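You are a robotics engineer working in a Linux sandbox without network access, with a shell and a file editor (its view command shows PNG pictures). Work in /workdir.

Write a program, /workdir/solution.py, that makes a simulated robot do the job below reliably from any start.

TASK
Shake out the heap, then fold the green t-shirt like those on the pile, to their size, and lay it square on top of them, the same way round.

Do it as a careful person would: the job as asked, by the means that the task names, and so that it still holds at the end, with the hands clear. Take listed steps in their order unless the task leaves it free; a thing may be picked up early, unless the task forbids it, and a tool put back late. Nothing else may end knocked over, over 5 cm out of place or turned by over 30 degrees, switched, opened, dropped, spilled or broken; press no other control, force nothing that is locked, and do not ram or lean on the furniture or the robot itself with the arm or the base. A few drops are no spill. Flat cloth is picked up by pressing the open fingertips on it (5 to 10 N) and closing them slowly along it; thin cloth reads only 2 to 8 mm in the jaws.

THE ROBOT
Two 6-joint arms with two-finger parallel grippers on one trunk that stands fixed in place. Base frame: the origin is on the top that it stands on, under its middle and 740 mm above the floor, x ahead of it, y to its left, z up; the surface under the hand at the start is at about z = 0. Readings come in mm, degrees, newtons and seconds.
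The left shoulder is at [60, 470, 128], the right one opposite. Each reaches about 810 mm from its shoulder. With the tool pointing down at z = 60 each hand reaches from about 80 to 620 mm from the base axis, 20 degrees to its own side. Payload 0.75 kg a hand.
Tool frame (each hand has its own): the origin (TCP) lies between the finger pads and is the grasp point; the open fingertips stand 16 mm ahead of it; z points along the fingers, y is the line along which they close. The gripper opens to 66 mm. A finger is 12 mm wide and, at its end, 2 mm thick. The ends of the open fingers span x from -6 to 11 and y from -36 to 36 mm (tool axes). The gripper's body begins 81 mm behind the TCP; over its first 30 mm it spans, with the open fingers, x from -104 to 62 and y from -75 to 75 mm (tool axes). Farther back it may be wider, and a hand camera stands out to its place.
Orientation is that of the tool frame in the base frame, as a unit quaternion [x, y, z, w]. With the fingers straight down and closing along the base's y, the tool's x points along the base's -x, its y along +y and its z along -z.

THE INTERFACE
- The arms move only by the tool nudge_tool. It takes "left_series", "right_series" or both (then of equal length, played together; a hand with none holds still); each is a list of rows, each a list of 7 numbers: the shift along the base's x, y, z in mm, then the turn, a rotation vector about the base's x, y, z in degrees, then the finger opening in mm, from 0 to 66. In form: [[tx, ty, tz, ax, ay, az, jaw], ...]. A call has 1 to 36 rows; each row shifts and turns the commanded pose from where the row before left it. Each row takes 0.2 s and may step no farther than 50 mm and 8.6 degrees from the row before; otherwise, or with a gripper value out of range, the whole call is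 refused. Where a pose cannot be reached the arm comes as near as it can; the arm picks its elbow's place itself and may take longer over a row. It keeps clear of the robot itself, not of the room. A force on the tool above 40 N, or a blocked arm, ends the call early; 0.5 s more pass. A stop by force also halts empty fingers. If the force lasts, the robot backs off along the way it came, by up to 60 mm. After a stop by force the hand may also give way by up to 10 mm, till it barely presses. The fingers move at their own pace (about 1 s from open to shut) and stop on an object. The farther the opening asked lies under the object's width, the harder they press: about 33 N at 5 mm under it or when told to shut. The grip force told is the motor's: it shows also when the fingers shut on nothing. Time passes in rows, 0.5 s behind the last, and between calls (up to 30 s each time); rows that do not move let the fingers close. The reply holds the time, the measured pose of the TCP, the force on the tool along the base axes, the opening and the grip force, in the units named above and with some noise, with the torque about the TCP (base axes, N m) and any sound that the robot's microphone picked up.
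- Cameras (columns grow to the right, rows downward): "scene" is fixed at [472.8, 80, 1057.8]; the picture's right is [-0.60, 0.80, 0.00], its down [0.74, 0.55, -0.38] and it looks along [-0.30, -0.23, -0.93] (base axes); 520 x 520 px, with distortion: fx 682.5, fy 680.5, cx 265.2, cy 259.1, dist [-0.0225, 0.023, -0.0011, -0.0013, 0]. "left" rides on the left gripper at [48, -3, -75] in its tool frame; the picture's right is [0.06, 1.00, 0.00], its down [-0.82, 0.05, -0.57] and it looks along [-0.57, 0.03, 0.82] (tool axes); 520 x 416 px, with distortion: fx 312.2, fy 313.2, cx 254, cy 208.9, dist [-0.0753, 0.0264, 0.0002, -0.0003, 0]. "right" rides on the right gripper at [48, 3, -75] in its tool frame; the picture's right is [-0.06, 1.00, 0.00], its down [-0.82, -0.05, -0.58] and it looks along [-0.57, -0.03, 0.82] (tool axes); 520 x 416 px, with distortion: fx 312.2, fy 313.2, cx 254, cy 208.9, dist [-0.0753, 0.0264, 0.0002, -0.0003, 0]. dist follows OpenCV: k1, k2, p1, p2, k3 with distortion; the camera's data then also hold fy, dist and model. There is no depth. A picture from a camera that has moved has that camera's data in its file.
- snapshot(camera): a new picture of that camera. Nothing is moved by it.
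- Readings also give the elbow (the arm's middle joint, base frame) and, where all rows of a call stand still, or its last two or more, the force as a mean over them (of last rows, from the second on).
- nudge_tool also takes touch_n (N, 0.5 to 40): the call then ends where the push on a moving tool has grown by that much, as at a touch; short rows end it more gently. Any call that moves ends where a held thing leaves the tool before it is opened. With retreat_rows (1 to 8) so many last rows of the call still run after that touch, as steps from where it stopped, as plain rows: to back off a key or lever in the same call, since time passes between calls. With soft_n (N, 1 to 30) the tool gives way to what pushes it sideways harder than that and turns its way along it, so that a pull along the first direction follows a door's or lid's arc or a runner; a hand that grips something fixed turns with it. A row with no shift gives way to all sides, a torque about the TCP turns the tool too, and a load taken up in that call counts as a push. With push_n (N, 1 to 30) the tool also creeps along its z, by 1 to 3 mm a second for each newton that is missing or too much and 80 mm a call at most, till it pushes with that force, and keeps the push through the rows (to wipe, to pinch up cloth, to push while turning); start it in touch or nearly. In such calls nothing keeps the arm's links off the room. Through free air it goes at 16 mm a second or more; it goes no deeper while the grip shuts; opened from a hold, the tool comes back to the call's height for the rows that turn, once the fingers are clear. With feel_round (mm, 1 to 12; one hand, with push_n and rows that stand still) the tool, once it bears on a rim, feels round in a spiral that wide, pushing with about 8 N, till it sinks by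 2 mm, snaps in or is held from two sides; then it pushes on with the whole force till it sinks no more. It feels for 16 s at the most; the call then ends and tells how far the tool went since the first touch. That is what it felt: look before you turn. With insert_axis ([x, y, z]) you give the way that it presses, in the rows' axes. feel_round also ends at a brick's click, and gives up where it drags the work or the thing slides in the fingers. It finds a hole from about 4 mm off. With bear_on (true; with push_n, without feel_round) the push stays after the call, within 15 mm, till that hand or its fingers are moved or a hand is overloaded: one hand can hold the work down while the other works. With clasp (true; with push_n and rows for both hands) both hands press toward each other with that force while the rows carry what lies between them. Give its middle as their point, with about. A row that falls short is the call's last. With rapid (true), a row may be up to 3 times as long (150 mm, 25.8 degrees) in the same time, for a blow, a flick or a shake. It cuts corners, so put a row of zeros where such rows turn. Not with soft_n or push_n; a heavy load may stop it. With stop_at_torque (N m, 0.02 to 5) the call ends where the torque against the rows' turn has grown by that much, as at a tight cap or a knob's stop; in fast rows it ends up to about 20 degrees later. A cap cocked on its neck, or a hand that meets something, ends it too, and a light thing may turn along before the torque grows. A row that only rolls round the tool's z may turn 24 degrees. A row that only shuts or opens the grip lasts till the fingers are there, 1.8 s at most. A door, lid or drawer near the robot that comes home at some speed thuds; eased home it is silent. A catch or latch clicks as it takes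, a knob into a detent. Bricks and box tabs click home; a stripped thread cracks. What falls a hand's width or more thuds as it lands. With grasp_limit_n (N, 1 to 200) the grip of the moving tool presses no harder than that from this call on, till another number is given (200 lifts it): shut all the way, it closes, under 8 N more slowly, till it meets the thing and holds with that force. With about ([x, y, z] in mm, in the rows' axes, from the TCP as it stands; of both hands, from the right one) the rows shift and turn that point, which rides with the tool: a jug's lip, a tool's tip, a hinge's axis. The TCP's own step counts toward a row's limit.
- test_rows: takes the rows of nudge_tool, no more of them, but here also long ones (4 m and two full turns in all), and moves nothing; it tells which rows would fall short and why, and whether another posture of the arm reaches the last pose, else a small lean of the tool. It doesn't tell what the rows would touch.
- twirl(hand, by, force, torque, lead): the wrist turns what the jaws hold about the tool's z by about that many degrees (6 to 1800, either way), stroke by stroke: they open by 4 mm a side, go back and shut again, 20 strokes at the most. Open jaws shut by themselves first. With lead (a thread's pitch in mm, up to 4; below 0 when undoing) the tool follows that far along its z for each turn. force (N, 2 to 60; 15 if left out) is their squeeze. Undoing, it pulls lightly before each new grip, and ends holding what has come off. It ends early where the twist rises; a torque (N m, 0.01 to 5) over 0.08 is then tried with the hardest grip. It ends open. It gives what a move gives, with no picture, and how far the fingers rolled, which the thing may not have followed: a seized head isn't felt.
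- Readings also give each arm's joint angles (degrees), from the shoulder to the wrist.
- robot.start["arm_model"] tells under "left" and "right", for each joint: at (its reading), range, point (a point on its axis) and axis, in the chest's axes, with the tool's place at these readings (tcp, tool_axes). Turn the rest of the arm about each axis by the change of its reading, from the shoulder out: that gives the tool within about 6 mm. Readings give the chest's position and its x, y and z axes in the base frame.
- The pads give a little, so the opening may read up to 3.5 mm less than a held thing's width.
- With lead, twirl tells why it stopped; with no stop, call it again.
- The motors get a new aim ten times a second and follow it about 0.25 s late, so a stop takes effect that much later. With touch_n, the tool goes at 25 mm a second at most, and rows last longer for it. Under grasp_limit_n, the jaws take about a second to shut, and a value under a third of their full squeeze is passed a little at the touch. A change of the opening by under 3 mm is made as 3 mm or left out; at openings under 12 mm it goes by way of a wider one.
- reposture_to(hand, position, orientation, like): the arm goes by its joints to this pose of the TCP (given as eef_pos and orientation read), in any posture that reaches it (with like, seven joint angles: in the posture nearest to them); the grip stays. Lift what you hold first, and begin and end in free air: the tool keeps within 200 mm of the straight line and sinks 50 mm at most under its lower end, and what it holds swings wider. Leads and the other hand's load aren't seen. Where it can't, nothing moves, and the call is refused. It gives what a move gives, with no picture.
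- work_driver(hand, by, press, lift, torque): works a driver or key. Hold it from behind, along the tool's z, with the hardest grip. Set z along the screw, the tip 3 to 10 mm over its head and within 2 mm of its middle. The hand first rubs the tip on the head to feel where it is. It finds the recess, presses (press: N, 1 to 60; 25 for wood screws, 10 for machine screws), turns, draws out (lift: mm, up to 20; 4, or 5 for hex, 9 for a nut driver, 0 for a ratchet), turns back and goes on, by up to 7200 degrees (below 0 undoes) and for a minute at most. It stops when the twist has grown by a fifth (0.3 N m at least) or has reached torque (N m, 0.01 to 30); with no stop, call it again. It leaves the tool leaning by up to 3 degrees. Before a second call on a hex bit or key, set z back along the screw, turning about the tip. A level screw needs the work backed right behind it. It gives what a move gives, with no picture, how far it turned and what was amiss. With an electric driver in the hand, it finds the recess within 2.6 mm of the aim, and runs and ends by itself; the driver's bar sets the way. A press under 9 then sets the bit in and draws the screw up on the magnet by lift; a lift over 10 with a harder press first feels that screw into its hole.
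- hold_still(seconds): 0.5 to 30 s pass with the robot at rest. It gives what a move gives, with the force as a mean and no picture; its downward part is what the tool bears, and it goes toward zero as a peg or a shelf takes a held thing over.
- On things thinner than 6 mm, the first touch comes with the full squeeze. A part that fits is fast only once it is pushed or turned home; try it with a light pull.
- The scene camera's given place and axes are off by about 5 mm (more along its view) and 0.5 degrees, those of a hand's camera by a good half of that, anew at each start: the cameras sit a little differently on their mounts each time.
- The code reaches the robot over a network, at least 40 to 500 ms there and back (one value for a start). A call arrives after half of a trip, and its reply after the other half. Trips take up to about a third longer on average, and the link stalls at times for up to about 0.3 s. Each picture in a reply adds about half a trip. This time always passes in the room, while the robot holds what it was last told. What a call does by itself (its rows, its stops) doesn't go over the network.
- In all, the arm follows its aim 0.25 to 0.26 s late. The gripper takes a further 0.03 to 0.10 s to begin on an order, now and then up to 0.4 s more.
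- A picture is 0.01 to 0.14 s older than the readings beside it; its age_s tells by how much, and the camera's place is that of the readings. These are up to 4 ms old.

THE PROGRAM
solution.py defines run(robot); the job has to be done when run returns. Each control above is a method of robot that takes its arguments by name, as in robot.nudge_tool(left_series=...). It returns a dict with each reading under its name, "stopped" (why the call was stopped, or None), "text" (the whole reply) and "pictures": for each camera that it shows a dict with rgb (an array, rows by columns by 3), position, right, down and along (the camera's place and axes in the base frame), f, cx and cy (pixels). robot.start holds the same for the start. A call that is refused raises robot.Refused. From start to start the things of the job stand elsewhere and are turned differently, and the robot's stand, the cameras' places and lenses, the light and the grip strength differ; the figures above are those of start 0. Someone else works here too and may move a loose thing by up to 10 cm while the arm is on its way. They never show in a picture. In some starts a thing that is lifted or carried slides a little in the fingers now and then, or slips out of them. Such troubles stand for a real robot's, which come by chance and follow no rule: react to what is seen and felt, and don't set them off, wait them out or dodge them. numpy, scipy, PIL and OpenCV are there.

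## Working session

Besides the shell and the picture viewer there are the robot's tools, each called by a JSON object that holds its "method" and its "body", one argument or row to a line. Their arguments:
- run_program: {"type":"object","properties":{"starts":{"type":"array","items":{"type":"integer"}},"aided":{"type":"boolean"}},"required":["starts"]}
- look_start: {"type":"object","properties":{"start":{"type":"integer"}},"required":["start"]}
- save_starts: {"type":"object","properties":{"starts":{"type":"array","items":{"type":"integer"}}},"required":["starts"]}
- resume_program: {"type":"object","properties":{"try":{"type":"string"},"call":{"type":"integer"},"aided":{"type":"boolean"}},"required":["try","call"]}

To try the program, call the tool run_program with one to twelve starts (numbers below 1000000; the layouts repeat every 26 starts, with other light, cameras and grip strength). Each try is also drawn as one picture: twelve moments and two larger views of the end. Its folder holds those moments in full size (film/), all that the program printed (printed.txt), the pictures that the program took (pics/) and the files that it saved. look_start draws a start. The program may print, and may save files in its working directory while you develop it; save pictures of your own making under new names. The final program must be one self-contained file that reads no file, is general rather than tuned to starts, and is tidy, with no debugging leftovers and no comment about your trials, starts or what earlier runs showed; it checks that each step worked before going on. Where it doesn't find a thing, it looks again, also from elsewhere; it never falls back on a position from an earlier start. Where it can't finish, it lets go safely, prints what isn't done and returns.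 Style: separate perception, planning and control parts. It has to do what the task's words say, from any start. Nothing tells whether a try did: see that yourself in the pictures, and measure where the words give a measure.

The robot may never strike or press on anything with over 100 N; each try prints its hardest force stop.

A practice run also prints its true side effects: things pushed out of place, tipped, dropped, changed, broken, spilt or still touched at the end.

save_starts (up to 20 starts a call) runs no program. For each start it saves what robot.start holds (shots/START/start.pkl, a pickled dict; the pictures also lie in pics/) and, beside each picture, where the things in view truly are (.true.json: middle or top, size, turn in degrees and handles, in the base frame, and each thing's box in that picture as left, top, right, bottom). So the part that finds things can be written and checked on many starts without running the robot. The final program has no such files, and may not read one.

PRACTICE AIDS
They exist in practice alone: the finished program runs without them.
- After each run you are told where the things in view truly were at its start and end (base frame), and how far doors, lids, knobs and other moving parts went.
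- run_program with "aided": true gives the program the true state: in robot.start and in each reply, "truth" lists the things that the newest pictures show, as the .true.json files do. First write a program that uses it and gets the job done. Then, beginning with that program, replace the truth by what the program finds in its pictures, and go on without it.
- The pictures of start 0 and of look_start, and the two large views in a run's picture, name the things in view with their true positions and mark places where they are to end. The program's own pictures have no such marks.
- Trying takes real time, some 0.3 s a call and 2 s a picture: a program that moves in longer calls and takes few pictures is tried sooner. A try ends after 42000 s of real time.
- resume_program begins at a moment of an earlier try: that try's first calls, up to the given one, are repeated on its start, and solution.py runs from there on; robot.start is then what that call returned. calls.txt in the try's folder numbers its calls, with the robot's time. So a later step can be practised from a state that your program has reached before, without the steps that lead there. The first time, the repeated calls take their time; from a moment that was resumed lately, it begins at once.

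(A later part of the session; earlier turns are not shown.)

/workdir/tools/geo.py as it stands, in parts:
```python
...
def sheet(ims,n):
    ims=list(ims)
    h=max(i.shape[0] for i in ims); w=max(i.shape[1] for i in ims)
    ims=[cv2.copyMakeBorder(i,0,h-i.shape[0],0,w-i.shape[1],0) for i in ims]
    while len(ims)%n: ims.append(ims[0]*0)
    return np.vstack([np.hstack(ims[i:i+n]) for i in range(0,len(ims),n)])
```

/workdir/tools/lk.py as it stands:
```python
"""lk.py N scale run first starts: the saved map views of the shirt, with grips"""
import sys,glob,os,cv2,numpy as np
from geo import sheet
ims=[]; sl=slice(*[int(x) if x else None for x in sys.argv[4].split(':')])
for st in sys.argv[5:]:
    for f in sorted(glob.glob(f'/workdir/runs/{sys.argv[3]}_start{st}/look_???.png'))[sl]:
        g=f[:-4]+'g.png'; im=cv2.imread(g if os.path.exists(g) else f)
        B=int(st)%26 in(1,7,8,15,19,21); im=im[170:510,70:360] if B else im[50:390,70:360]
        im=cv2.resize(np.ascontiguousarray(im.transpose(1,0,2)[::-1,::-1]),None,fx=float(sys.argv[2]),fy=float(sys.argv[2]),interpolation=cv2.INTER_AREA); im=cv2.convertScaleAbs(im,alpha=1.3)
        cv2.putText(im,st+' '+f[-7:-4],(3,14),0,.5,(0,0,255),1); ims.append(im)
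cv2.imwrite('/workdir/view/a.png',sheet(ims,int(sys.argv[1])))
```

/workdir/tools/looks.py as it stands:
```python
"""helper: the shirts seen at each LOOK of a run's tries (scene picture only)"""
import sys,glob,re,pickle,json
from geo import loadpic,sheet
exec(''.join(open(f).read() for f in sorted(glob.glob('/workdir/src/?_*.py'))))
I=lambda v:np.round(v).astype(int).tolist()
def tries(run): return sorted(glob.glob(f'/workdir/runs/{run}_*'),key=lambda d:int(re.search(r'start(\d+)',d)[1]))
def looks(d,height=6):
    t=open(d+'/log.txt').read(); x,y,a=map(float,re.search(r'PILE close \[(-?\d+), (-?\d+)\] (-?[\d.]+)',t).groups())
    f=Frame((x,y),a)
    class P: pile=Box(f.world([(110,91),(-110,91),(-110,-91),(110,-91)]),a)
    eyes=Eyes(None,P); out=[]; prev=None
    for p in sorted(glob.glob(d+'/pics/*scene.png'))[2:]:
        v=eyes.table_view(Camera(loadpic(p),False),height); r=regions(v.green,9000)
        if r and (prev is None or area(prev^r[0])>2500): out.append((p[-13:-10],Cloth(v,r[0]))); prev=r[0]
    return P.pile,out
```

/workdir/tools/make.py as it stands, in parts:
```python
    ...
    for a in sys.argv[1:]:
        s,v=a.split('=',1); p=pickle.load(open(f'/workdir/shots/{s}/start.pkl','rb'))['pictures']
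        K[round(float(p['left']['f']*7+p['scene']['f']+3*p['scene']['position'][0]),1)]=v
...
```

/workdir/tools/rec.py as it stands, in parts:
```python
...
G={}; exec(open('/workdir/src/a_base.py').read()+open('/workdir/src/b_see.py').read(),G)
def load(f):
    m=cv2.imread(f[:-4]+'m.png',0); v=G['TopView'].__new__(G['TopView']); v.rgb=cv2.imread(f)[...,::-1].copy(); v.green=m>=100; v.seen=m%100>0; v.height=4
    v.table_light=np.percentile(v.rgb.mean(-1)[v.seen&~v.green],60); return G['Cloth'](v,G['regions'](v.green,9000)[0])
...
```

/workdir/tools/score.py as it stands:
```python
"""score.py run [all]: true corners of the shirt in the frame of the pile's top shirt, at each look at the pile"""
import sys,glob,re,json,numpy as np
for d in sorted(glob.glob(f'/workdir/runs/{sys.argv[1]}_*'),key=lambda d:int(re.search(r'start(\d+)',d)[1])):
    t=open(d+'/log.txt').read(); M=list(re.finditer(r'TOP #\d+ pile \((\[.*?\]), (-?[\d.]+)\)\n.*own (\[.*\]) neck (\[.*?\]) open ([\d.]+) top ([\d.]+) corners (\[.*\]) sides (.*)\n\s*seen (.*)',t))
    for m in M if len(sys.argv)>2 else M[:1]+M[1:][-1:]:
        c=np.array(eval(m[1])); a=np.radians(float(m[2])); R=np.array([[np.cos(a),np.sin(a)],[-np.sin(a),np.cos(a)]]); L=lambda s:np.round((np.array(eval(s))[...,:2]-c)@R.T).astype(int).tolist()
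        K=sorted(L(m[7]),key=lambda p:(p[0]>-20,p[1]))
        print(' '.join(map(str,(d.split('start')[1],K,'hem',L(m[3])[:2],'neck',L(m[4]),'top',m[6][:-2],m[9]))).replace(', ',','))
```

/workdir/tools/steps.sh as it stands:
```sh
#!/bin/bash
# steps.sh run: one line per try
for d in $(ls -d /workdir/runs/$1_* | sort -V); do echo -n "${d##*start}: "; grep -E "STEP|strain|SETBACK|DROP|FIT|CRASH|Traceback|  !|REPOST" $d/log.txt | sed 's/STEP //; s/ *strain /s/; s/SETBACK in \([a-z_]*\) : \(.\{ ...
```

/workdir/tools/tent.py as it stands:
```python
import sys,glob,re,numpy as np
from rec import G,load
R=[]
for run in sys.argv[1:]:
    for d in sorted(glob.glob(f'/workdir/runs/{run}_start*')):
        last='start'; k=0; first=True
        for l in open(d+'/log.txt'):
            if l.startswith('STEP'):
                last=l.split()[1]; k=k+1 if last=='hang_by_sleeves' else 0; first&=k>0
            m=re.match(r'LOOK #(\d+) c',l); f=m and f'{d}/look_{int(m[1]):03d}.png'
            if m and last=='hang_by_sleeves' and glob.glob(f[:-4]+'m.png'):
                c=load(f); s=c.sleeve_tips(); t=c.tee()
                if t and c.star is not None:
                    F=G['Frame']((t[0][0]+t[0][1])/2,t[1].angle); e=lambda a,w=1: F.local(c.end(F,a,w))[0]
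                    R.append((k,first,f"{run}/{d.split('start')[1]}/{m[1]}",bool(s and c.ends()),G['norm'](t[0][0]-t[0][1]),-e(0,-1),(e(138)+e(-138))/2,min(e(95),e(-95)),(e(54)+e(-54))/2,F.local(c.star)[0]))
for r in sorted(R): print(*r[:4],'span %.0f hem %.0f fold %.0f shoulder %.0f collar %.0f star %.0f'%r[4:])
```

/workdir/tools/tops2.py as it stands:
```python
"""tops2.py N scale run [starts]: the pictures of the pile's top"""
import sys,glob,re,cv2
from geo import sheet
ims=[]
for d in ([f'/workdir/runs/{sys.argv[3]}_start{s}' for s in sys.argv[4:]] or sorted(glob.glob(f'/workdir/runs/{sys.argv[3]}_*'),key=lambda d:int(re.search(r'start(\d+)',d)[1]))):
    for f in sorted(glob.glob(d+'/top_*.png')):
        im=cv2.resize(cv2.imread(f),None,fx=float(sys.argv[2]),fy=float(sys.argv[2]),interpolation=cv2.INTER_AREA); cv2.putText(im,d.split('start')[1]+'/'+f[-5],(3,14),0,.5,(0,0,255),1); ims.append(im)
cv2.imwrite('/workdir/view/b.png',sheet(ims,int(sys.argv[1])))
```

```bash
cd /workdir/tools; export OMP_NUM_THREADS=1; grep -H VARIANT ../runs/030_*/log.txt | sed 's/.*start//; s/.log.txt:VARIANT//' ; ./steps.sh 030 | grep .; python score.py 030 all; python tent.py 030; python tops2.py 4 1 030
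```

```text
10212 STACK_STRETCH=8
10250 STACK_STRETCH=4
1171 STACK_STRETCH=4
118 STACK_STRETCH=4;_FORCE=1;LAY_HEIGHTS=-30,-10,8
2046 STACK_STRETCH=4;_FORCE=1;LAY_HEIGHTS=-30,-10,8
3569 STACK_STRETCH=8
583 STACK_STRETCH=8
6369 STACK_STRETCH=4
6556 STACK_STRETCH=4;_FORCE=1;LAY_HEIGHTS=-30,-10,8
7722 STACK_STRETCH=8
7928 STACK_STRETCH=8;_FORCE=1;LAY_HEIGHTS=-16,-30,8
8940 STACK_STRETCH=8;_FORCE=1;LAY_HEIGHTS=-16,-30,8
118: h_sleeves F1 s-4 s3 F2 stack push_pile check_pile  FIT [8, 10] 12 True True push_pile 
583: h_sleeves F1 s1 s4 F2 stack push_pile check_pile  FIT [0, 0] 9 True True push_pile 
1171: h_sleeves F1 s-2 s-5 F2 stack check_pile  FIT [-2, -12] 12 True False !check_pile(the shirt does not lie neatl) recover take_off_pile drag 
2046: h_sleeves drag h_corners h_apex h_corners h_apex 
3569: h_sleeves F1 s8 s2 F2 stack check_pile  FIT [4, -11] 12 True False !check_pile(the shirt does not lie neatl) recover take_off_pile drag h_corners h_apex 
6369: h_sleeves F1 s-10 s4 F2 stack push_pile check_pile  FIT [2, -6] 9 True True push_pile 
6556: h_sleeves F1 s-2 s1 F2 stack push_pile check_pile  FIT [5, -6] 10 True True push_pile 
7722: h_sleeves F1 s-5 s103 s-7 F2 stack push_pile check_pile  FIT [0, -1] 8 True True push_pile 
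7928: h_sleeves F1 s6 F2 stack check_pile  FIT [5, -7] 12 True True 
8940: h_sleeves F1 s-0 s40 s27 s7 F2 stack push_pile check_pile  FIT [6, 6] 11 True True push_pile 
10212: h_sleeves F1 s-4 s1 F2 stack push_pile check_pile  FIT [2, 20] 15 True False !check_pile(the shirt does not lie neatl) recover take_off_pile drag push_pile 
10250: h_sleeves F1 s-2 s73 s5 F2 stack push_pile check_pile  FIT [0, 12] 10 True True push_pile 
118 [[-87,-93],[-99,71],[118,-90],[103,93]] hem [[61,34],[79,-33]] neck [120,-5] top 92 over [16,18] [-2,-2] fill 0.90 star [43,3]
583 [[-97,-92],[-90,79],[93,-104],[98,75]] hem [[88,42],[68,-51]] neck [93,-20] top 92 over [-5,-4] [-5,4] fill 0.90 star [34,-8]
1171 [[-121,-88],[-120,71],[78,-119],[112,85]] hem [[38,62],[14,-61]] neck [114,-45] top 97 over [16,9] [19,27] fill 0.84 star [35,-29]
1171 [[-121,-88],[-120,71],[78,-120],[112,85]] hem [[37,62],[14,-61]] neck [114,-45] top 97 over [16,9] [20,27] fill 0.83 star [35,-28]
3569 [[-102,-76],[-92,90],[91,-109],[111,85]] hem [[83,58],[46,-48]] neck [114,-11] top 95 over [9,11] [-3,27] fill 0.83 star [51,-10]
3569 [[-102,-76],[-92,90],[91,-109],[111,85]] hem [[83,58],[46,-48]] neck [114,-11] top 95 over [9,11] [-3,27] fill 0.83 star [51,-9]
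6369 [[-91,-77],[-84,81],[92,-104],[107,88]] hem [[87,24],[73,-54]] neck [108,0] top 95 over [7,2] [-5,13] fill 0.87 star [43,-2]
6556 [[-95,-78],[-97,75],[92,-102],[103,90]] hem [[71,36],[72,-70]] neck [114,-8] top 96 over [12,-1] [-3,12] fill 0.87 star [49,0]
7722 [[-104,-89],[-111,78],[90,-90],[86,96]] hem [[90,30],[63,-51]] neck [89,20] top 92 over [-5,7] [3,8] fill 0.91 star [31,19]
7928 [[-102,-85],[-91,86],[102,-95],[99,96]] hem [[57,91],[68,-73]] neck [112,-12] top 91 over [11,13] [-4,23] fill 0.85 star [41,0]
8940 [[-84,-77],[-93,69],[113,-89],[102,97]] hem [[86,68],[58,-62]] neck [118,-11] top 97 over [13,14] [-5,6] fill 0.86 star [45,-13]
10212 [[-94,-78],[-108,67],[100,-85],[70,125]] hem [[78,87],[75,-21]] neck [103,22] top 96 over [8,33] [1,-6] fill 0.83 star [29,6]
10212 [[-94,-78],[-108,67],[100,-85],[70,125]] hem [[78,87],[75,-21]] neck [103,22] top 96 over [8,33] [1,-6] fill 0.83 star [29,6]
10250 [[-92,-91],[-107,87],[96,-86],[83,111]] hem [[50,67],[81,-55]] neck [102,20] top 90 over [1,22] [4,5] fill 0.89 star [36,20]
1 True 030/10212/26 True span 472 hem 130 fold 73 shoulder 91 collar 110 star 41
1 True 030/10250/28 True span 480 hem 117 fold 71 shoulder 82 collar 104 star 38
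1 True 030/1171/31 True span 446 hem 129 fold 66 shoulder 76 collar 94 star 27
1 True 030/118/26 False span 462 hem 130 fold 72 shoulder 80 collar 100 star 62
1 True 030/3569/27 True span 456 hem 97 fold 60 shoulder 79 collar 96 star 26
1 True 030/583/26 True span 484 hem 117 fold 65 shoulder 68 collar 87 star 20
1 True 030/6369/26 True span 464 hem 99 fold 78 shoulder 75 collar 104 star 30
1 True 030/6556/28 True span 488 hem 126 fold 61 shoulder 72 collar 91 star 22
1 True 030/7722/28 True span 434 hem 96 fold 67 shoulder 67 collar 87 star 15
1 True 030/7928/36 True span 458 hem 90 fold 51 shoulder 71 collar 91 star 22
1 True 030/8940/29 True span 464 hem 87 fold 88 shoulder 87 collar 93 star -22
2 True 030/118/41 True span 472 hem 141 fold 66 shoulder 83 collar 103 star 44
2 True 030/6556/43 True span 496 hem 147 fold 60 shoulder 59 collar 72 star -10
2 True 030/7928/53 True span 474 hem 99 fold 67 shoulder 70 collar 93 star 10
2 True 030/8940/45 True span 484 hem 122 fold 69 shoulder 67 collar 72 star -5
```

View /workdir/view/b.png

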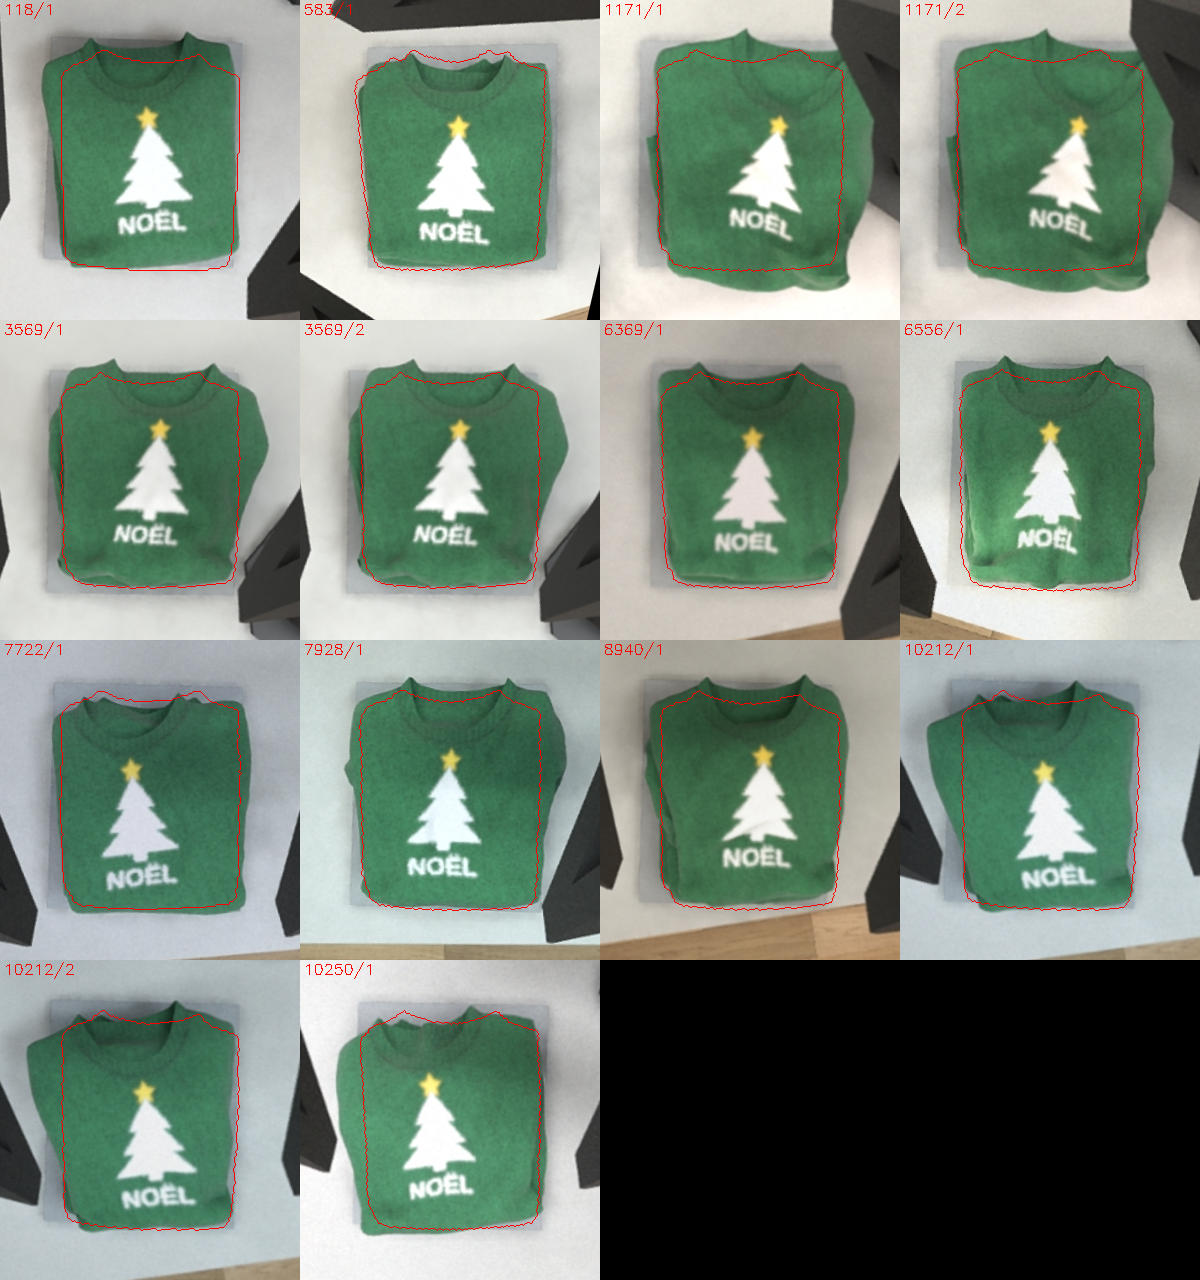

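```bash
cd /workdir; cat tools/hangs.py tools/lay.py; grep -E "^TOP_SPARE|^STACK_LEAN" runs/028_start2/solution.py runs/026_start2/solution.py
```

```text
"""hangs.py N half run picks starts: scene pictures round the pile during the stacking"""
from looks import *
import ast,os
ims=[]; R=int(sys.argv[2])
for st in sys.argv[5:]:
    d=f'/workdir/runs/{sys.argv[3]}_start{st}'; t=open(d+'/log.txt').read().split('TOP #')[0]; (c,an)=ast.literal_eval(re.findall(r'PILE close .* true (.*)',t)[-1])
    P=sorted(glob.glob(d+'/pics/*.png')); k=''.join('s' if 'scene' in p else 'h' for p in P).index('hhsssssssh')+2
    for i in ast.literal_eval(sys.argv[4]):
        A,B=np.meshgrid(np.linspace(R,-R,256),np.linspace(R,-R,256),indexing='ij'); MAP_POINTS=Frame(c,an).world(np.dstack([A,B])); import looks; looks.MAP_POINTS=MAP_POINTS
        im=cv2.convertScaleAbs(Camera(loadpic(P[k+i]),False).top_view(55)[0][...,::-1],alpha=1.3); cv2.rectangle(im,I(128-np.array([94,114])*128/R),I(128+np.array([94,114])*128/R),(0,0,255)); cv2.putText(im,f'{st}/{i}',(3,14),0,.5,(0,0,255),1); ims.append(im)
cv2.imwrite('/workdir/view/a.png',sheet(ims,int(sys.argv[1])))
"""lay.py runs: where the hands and the cloth were at the end of the lay, in the true pile's frame"""
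import sys,glob,re,ast,numpy as np
I=lambda v:np.round(np.array(v,float)).astype(int).tolist()
for run in sys.argv[1:]:
  for d in sorted(glob.glob(f'/workdir/runs/{run}_*'),key=lambda d:int(d.split('start')[1])):
    t=open(d+'/log.txt').read()
    if 'TOP #' not in t: continue
    a,b=t.split('TOP #',1)
    close=ast.literal_eval(re.findall(r'PILE close (\[.*?\])',a)[-1]); ca=float(re.findall(r'PILE close \[.*?\] (\S+)',a)[-1])
    (c,an)=ast.literal_eval(re.findall(r'PILE close .* true (.*)',a)[-1]); u=np.radians(an); R=np.array([[np.cos(u),np.sin(u)],[-np.sin(u),np.cos(u)]]); L=lambda p:(np.array(p)[...,:2]-c)@R.T
    hs=[[ast.literal_eval(x) for x in re.findall(r'[lr] (\[.*?\])',l)] for l in re.findall(r'carry #.*',a)]
    hang=re.findall(r'HANG (.*) own .* neck (.*)',a); K=np.array(ast.literal_eval(hang[-1][0])); n=ast.literal_eval(hang[-1][1])[0]
    off=[ast.literal_eval(x) for x in re.findall(r'offset #\d+ \[.*?\] (\[.*?\])',a)[-2:]]
    m=re.search(r'neck (\[.*?\]) open .* corners (.*) sides',b); N=L(ast.literal_eval(m[1])); C=L(ast.literal_eval(m[2])); F=C[np.argsort(C[:,0])[:2]]; F=F[np.argsort(F[:,1])]
    h=L(hs[-1]); h=h[np.argsort(h[:,1])]
    print(run,d.split('start')[1].rjust(2),'close',I(L(close)),I((ca-an+180)%360-180),'hands',I(h),'neck-h',n[:2],'off',I(np.array(off)@R.T),'| neck',I(N),'fold',I(F),'star',re.findall(r'CROSS.*star (.*)',a)[-1])
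runs/028_start2/solution.py:STACK_LEAN, STACK_JAW, STACK_BITE, STACK_STRETCH, STACK_SWEEP, STACK_STIFF, SPLAY = 0.5, 66, 22, 4, 15, 20, 24
runs/028_start2/solution.py:TOP_SPARE, PRINT_ASIDE, ROUNDING, LEAST_SPAN, END_SHORT, LAY_SCALE = 10, 4, 2, 100, 26, 0.88
runs/026_start2/solution.py:STACK_LEAN, STACK_JAW, STACK_BITE, STACK_STRETCH, STACK_SWEEP, STACK_STIFF, SPLAY = 0.5, 66, 22, 4, 15, 20, 24
runs/026_start2/solution.py:TOP_SPARE, PRINT_ASIDE, ROUNDING, LEAST_SPAN, END_SHORT, LAY_SCALE = 10, 4, 2, 100, 26, 0.88
```

```bash
cd /workdir/tools; python lk.py 6 0.6 030 0: 2046; cp ../view/a.png ../view/c.png; python lk.py 6 0.6 030 2: 1171 3569 10212; python - <<'E'
import cv2,numpy as np
a,c=cv2.imread('../view/a.png'),cv2.imread('../view/c.png'); cv2.imwrite('../view/a.png',np.vstack([c,a]))
E
```

```text
(no output)
```

View /workdir/view/a.png

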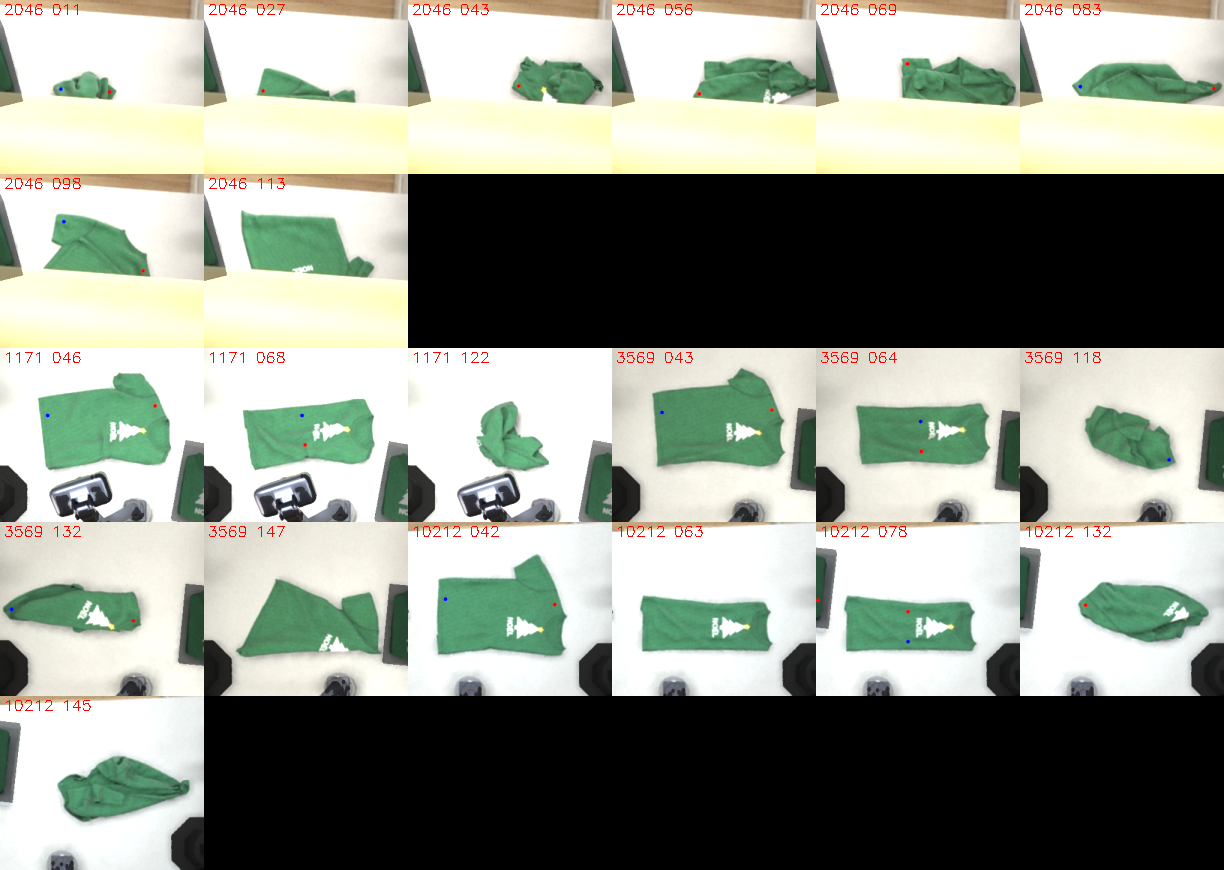

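```bash
cd /workdir; ls runs/030_start2046/pics | head -20; python - <<'E'
import cv2,glob,json,numpy as np
ims=[]
for s in (2046,1171):
    f=sorted(glob.glob(f'runs/030_start{s}/pics/*scene.png'))[1]; ims.append(cv2.imread(f)); j=json.load(open(f[:-4]+'.json')); print(j['position'],j['along'])
cv2.imwrite('view/c.png',np.hstack(ims))
E
```

```text
000_left.json
000_left.png
000_right.json
000_right.png
000_scene.json
000_scene.png
002_scene.json
002_scene.png
005_left.json
005_left.png
007_left.json
007_left.png
010_right.json
010_right.png
013_scene.json
013_scene.png
014_scene.json
014_scene.png
018_left.json
018_left.png
[-52.8, -48.4, 1070.7] [0.3731, 0.0984, -0.9226]
[-330.4, -178.3, 1417.6] [0.4085, 0.1091, -0.9062]
```

View /workdir/view/c.png

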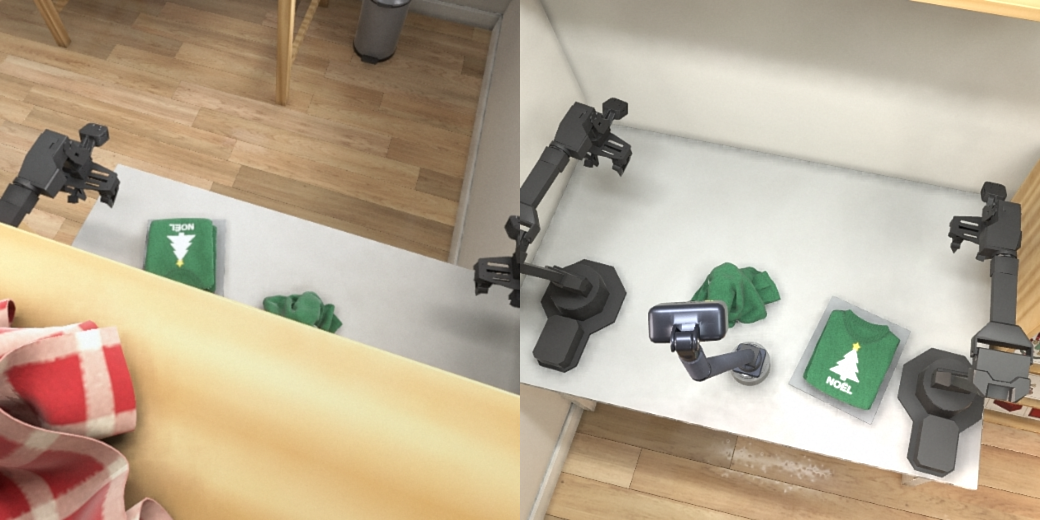

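View /workdir/runs/030_start2046/film.png

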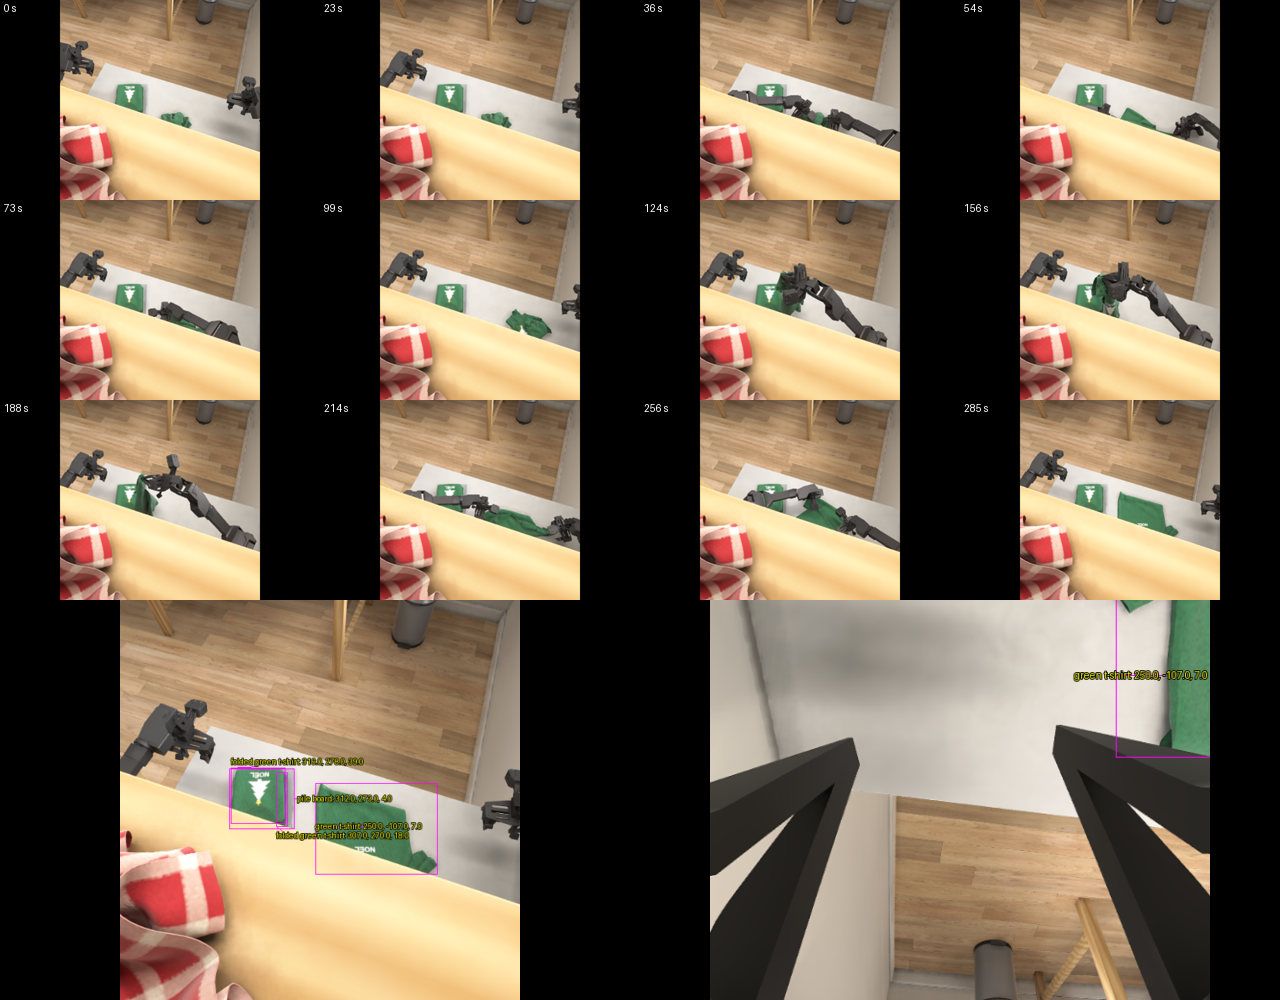

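{"method": "save_starts", "body": {
  "starts": [200,201,202,203,204,205,206,207,208,209,210,211,212,213,214,215,216,217,218,219]
}}

```text
shots/200: start.pkl, pics/000_scene.true.json, pics/000_right.true.json, pics/000_left.true.json
shots/201: start.pkl, pics/000_scene.true.json, pics/000_right.true.json, pics/000_left.true.json
shots/202: start.pkl, pics/000_scene.true.json, pics/000_right.true.json, pics/000_left.true.json
shots/203: start.pkl, pics/000_scene.true.json, pics/000_right.true.json, pics/000_left.true.json
shots/204: start.pkl, pics/000_scene.true.json, pics/000_right.true.json, pics/000_left.true.json
shots/205: start.pkl, pics/000_scene.true.json, pics/000_right.true.json, pics/000_left.true.json
shots/206: start.pkl, pics/000_scene.true.json, pics/000_right.true.json, pics/000_left.true.json
shots/207: start.pkl, pics/000_scene.true.json, pics/000_right.true.json, pics/000_left.true.json
shots/208: start.pkl, pics/000_scene.true.json, pics/000_right.true.json, pics/000_left.true.json
shots/209: start.pkl, pics/000_scene.true.json, pics/000_right.true.json, pics/000_left.true.json
shots/210: start.pkl, pics/000_scene.true.json, pics/000_right.true.json, pics/000_left.true.json
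shots/211: start.pkl, pics/000_scene.true.json, pics/000_right.true.json, pics/000_left.true.json
shots/212: start.pkl, pics/000_scene.true.json, pics/000_right.true.json, pics/000_left.true.json
shots/213: start.pkl, pics/000_scene.true.json, pics/000_right.true.json, pics/000_left.true.json
shots/214: start.pkl, pics/000_scene.true.json, pics/000_right.true.json, pics/000_left.true.json
shots/215: start.pkl, pics/000_scene.true.json, pics/000_right.true.json, pics/000_left.true.json
shots/216: start.pkl, pics/000_scene.true.json, pics/000_right.true.json, pics/000_left.true.json
shots/217: start.pkl, pics/000_scene.true.json, pics/000_right.true.json, pics/000_left.true.json
shots/218: start.pkl, pics/000_scene.true.json, pics/000_right.true.json, pics/000_left.true.json
shots/219: start.pkl, pics/000_scene.true.json, pics/000_right.true.json, pics/000_left.true.json
```

{"method": "save_starts", "body": {
  "starts": [220,221,222,223,224,225,226,227,228,229,230,231,232,233,234,235,236,237,238,239]
}}

```text
shots/220: start.pkl, pics/000_scene.true.json, pics/000_right.true.json, pics/000_left.true.json
shots/221: start.pkl, pics/000_scene.true.json, pics/000_right.true.json, pics/000_left.true.json
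shots/222: start.pkl, pics/000_scene.true.json, pics/000_right.true.json, pics/000_left.true.json
shots/223: start.pkl, pics/000_scene.true.json, pics/000_right.true.json, pics/000_left.true.json
shots/224: start.pkl, pics/000_scene.true.json, pics/000_right.true.json, pics/000_left.true.json
shots/225: start.pkl, pics/000_scene.true.json, pics/000_right.true.json, pics/000_left.true.json
shots/226: start.pkl, pics/000_scene.true.json, pics/000_right.true.json, pics/000_left.true.json
shots/227: start.pkl, pics/000_scene.true.json, pics/000_right.true.json, pics/000_left.true.json
shots/228: start.pkl, pics/000_scene.true.json, pics/000_right.true.json, pics/000_left.true.json
shots/229: start.pkl, pics/000_scene.true.json, pics/000_right.true.json, pics/000_left.true.json
shots/230: start.pkl, pics/000_scene.true.json, pics/000_right.true.json, pics/000_left.true.json
shots/231: start.pkl, pics/000_scene.true.json, pics/000_right.true.json, pics/000_left.true.json
shots/232: start.pkl, pics/000_scene.true.json, pics/000_right.true.json, pics/000_left.true.json
shots/233: start.pkl, pics/000_scene.true.json, pics/000_right.true.json, pics/000_left.true.json
shots/234: start.pkl, pics/000_scene.true.json, pics/000_right.true.json, pics/000_left.true.json
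shots/235: start.pkl, pics/000_scene.true.json, pics/000_right.true.json, pics/000_left.true.json
shots/236: start.pkl, pics/000_scene.true.json, pics/000_right.true.json, pics/000_left.true.json
shots/237: start.pkl, pics/000_scene.true.json, pics/000_right.true.json, pics/000_left.true.json
shots/238: start.pkl, pics/000_scene.true.json, pics/000_right.true.json, pics/000_left.true.json
shots/239: start.pkl, pics/000_scene.true.json, pics/000_right.true.json, pics/000_left.true.json
```

{"method": "save_starts", "body": {
  "starts": [240,241,242,243,244,245,246,247,248,249,250,251,252,253,254,255,256,257,258,259]
}}

```text
shots/240: start.pkl, pics/000_scene.true.json, pics/000_right.true.json, pics/000_left.true.json
shots/241: start.pkl, pics/000_scene.true.json, pics/000_right.true.json, pics/000_left.true.json
shots/242: start.pkl, pics/000_scene.true.json, pics/000_right.true.json, pics/000_left.true.json
shots/243: start.pkl, pics/000_scene.true.json, pics/000_right.true.json, pics/000_left.true.json
shots/244: start.pkl, pics/000_scene.true.json, pics/000_right.true.json, pics/000_left.true.json
shots/245: start.pkl, pics/000_scene.true.json, pics/000_right.true.json, pics/000_left.true.json
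shots/246: start.pkl, pics/000_scene.true.json, pics/000_right.true.json, pics/000_left.true.json
shots/247: start.pkl, pics/000_scene.true.json, pics/000_right.true.json, pics/000_left.true.json
shots/248: start.pkl, pics/000_scene.true.json, pics/000_right.true.json, pics/000_left.true.json
shots/249: start.pkl, pics/000_scene.true.json, pics/000_right.true.json, pics/000_left.true.json
shots/250: start.pkl, pics/000_scene.true.json, pics/000_right.true.json, pics/000_left.true.json
shots/251: start.pkl, pics/000_scene.true.json, pics/000_right.true.json, pics/000_left.true.json
shots/252: start.pkl, pics/000_scene.true.json, pics/000_right.true.json, pics/000_left.true.json
shots/253: start.pkl, pics/000_scene.true.json, pics/000_right.true.json, pics/000_left.true.json
shots/254: start.pkl, pics/000_scene.true.json, pics/000_right.true.json, pics/000_left.true.json
shots/255: start.pkl, pics/000_scene.true.json, pics/000_right.true.json, pics/000_left.true.json
shots/256: start.pkl, pics/000_scene.true.json, pics/000_right.true.json, pics/000_left.true.json
shots/257: start.pkl, pics/000_scene.true.json, pics/000_right.true.json, pics/000_left.true.json
shots/258: start.pkl, pics/000_scene.true.json, pics/000_right.true.json, pics/000_left.true.json
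shots/259: start.pkl, pics/000_scene.true.json, pics/000_right.true.json, pics/000_left.true.json
```

{"method": "save_starts", "body": {
  "starts": [260,261,262,263,264,265,266,267,268,269,270,271,272,273,274,275,276,277,1171,2046]
}}

```text
shots/260: start.pkl, pics/000_scene.true.json, pics/000_right.true.json, pics/000_left.true.json
shots/261: start.pkl, pics/000_scene.true.json, pics/000_right.true.json, pics/000_left.true.json
shots/262: start.pkl, pics/000_scene.true.json, pics/000_right.true.json, pics/000_left.true.json
shots/263: start.pkl, pics/000_scene.true.json, pics/000_right.true.json, pics/000_left.true.json
shots/264: start.pkl, pics/000_scene.true.json, pics/000_right.true.json, pics/000_left.true.json
shots/265: start.pkl, pics/000_scene.true.json, pics/000_right.true.json, pics/000_left.true.json
shots/266: start.pkl, pics/000_scene.true.json, pics/000_right.true.json, pics/000_left.true.json
shots/267: start.pkl, pics/000_scene.true.json, pics/000_right.true.json, pics/000_left.true.json
shots/268: start.pkl, pics/000_scene.true.json, pics/000_right.true.json, pics/000_left.true.json
shots/269: start.pkl, pics/000_scene.true.json, pics/000_right.true.json, pics/000_left.true.json
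shots/270: start.pkl, pics/000_scene.true.json, pics/000_right.true.json, pics/000_left.true.json
shots/271: start.pkl, pics/000_scene.true.json, pics/000_right.true.json, pics/000_left.true.json
shots/272: start.pkl, pics/000_scene.true.json, pics/000_right.true.json, pics/000_left.true.json
shots/273: start.pkl, pics/000_scene.true.json, pics/000_right.true.json, pics/000_left.true.json
shots/274: start.pkl, pics/000_scene.true.json, pics/000_right.true.json, pics/000_left.true.json
shots/275: start.pkl, pics/000_scene.true.json, pics/000_right.true.json, pics/000_left.true.json
shots/276: start.pkl, pics/000_scene.true.json, pics/000_right.true.json, pics/000_left.true.json
shots/277: start.pkl, pics/000_scene.true.json, pics/000_right.true.json, pics/000_left.true.json
shots/1171: start.pkl, pics/000_scene.true.json, pics/000_right.true.json, pics/000_left.true.json
shots/2046: start.pkl, pics/000_scene.true.json, pics/000_right.true.json, pics/000_left.true.json
```

```bash
cd /workdir/tools; cat > survey.py <<'E'
"""survey.py N scale starts: the start's scene picture as a map, unseen parts in red"""
import sys,pickle,cv2,numpy as np
from rec import G
from geo import sheet
ims=[]
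for s in sys.argv[3:]:
    p=pickle.load(open(f'/workdir/shots/{s}/start.pkl','rb'))['pictures']['scene']; v=G['TopView'](G['Camera'](p,False),4); im=v.rgb[...,::-1].copy(); im[~v.seen]=im[~v.seen]//2+np.uint8([0,0,110])
    im=cv2.resize(np.ascontiguousarray(im[60:500,70:330].transpose(1,0,2)[::-1,::-1]),None,fx=float(sys.argv[2]),fy=float(sys.argv[2]),interpolation=cv2.INTER_AREA); cv2.putText(im,s,(3,11),0,.4,(255,0,0),1); ims.append(im)
cv2.imwrite('/workdir/view/a.png',sheet(ims,int(sys.argv[1])))
E
python survey.py 8 0.36 $(seq 200 277) 1171 2046
```

```text
(no output)
```

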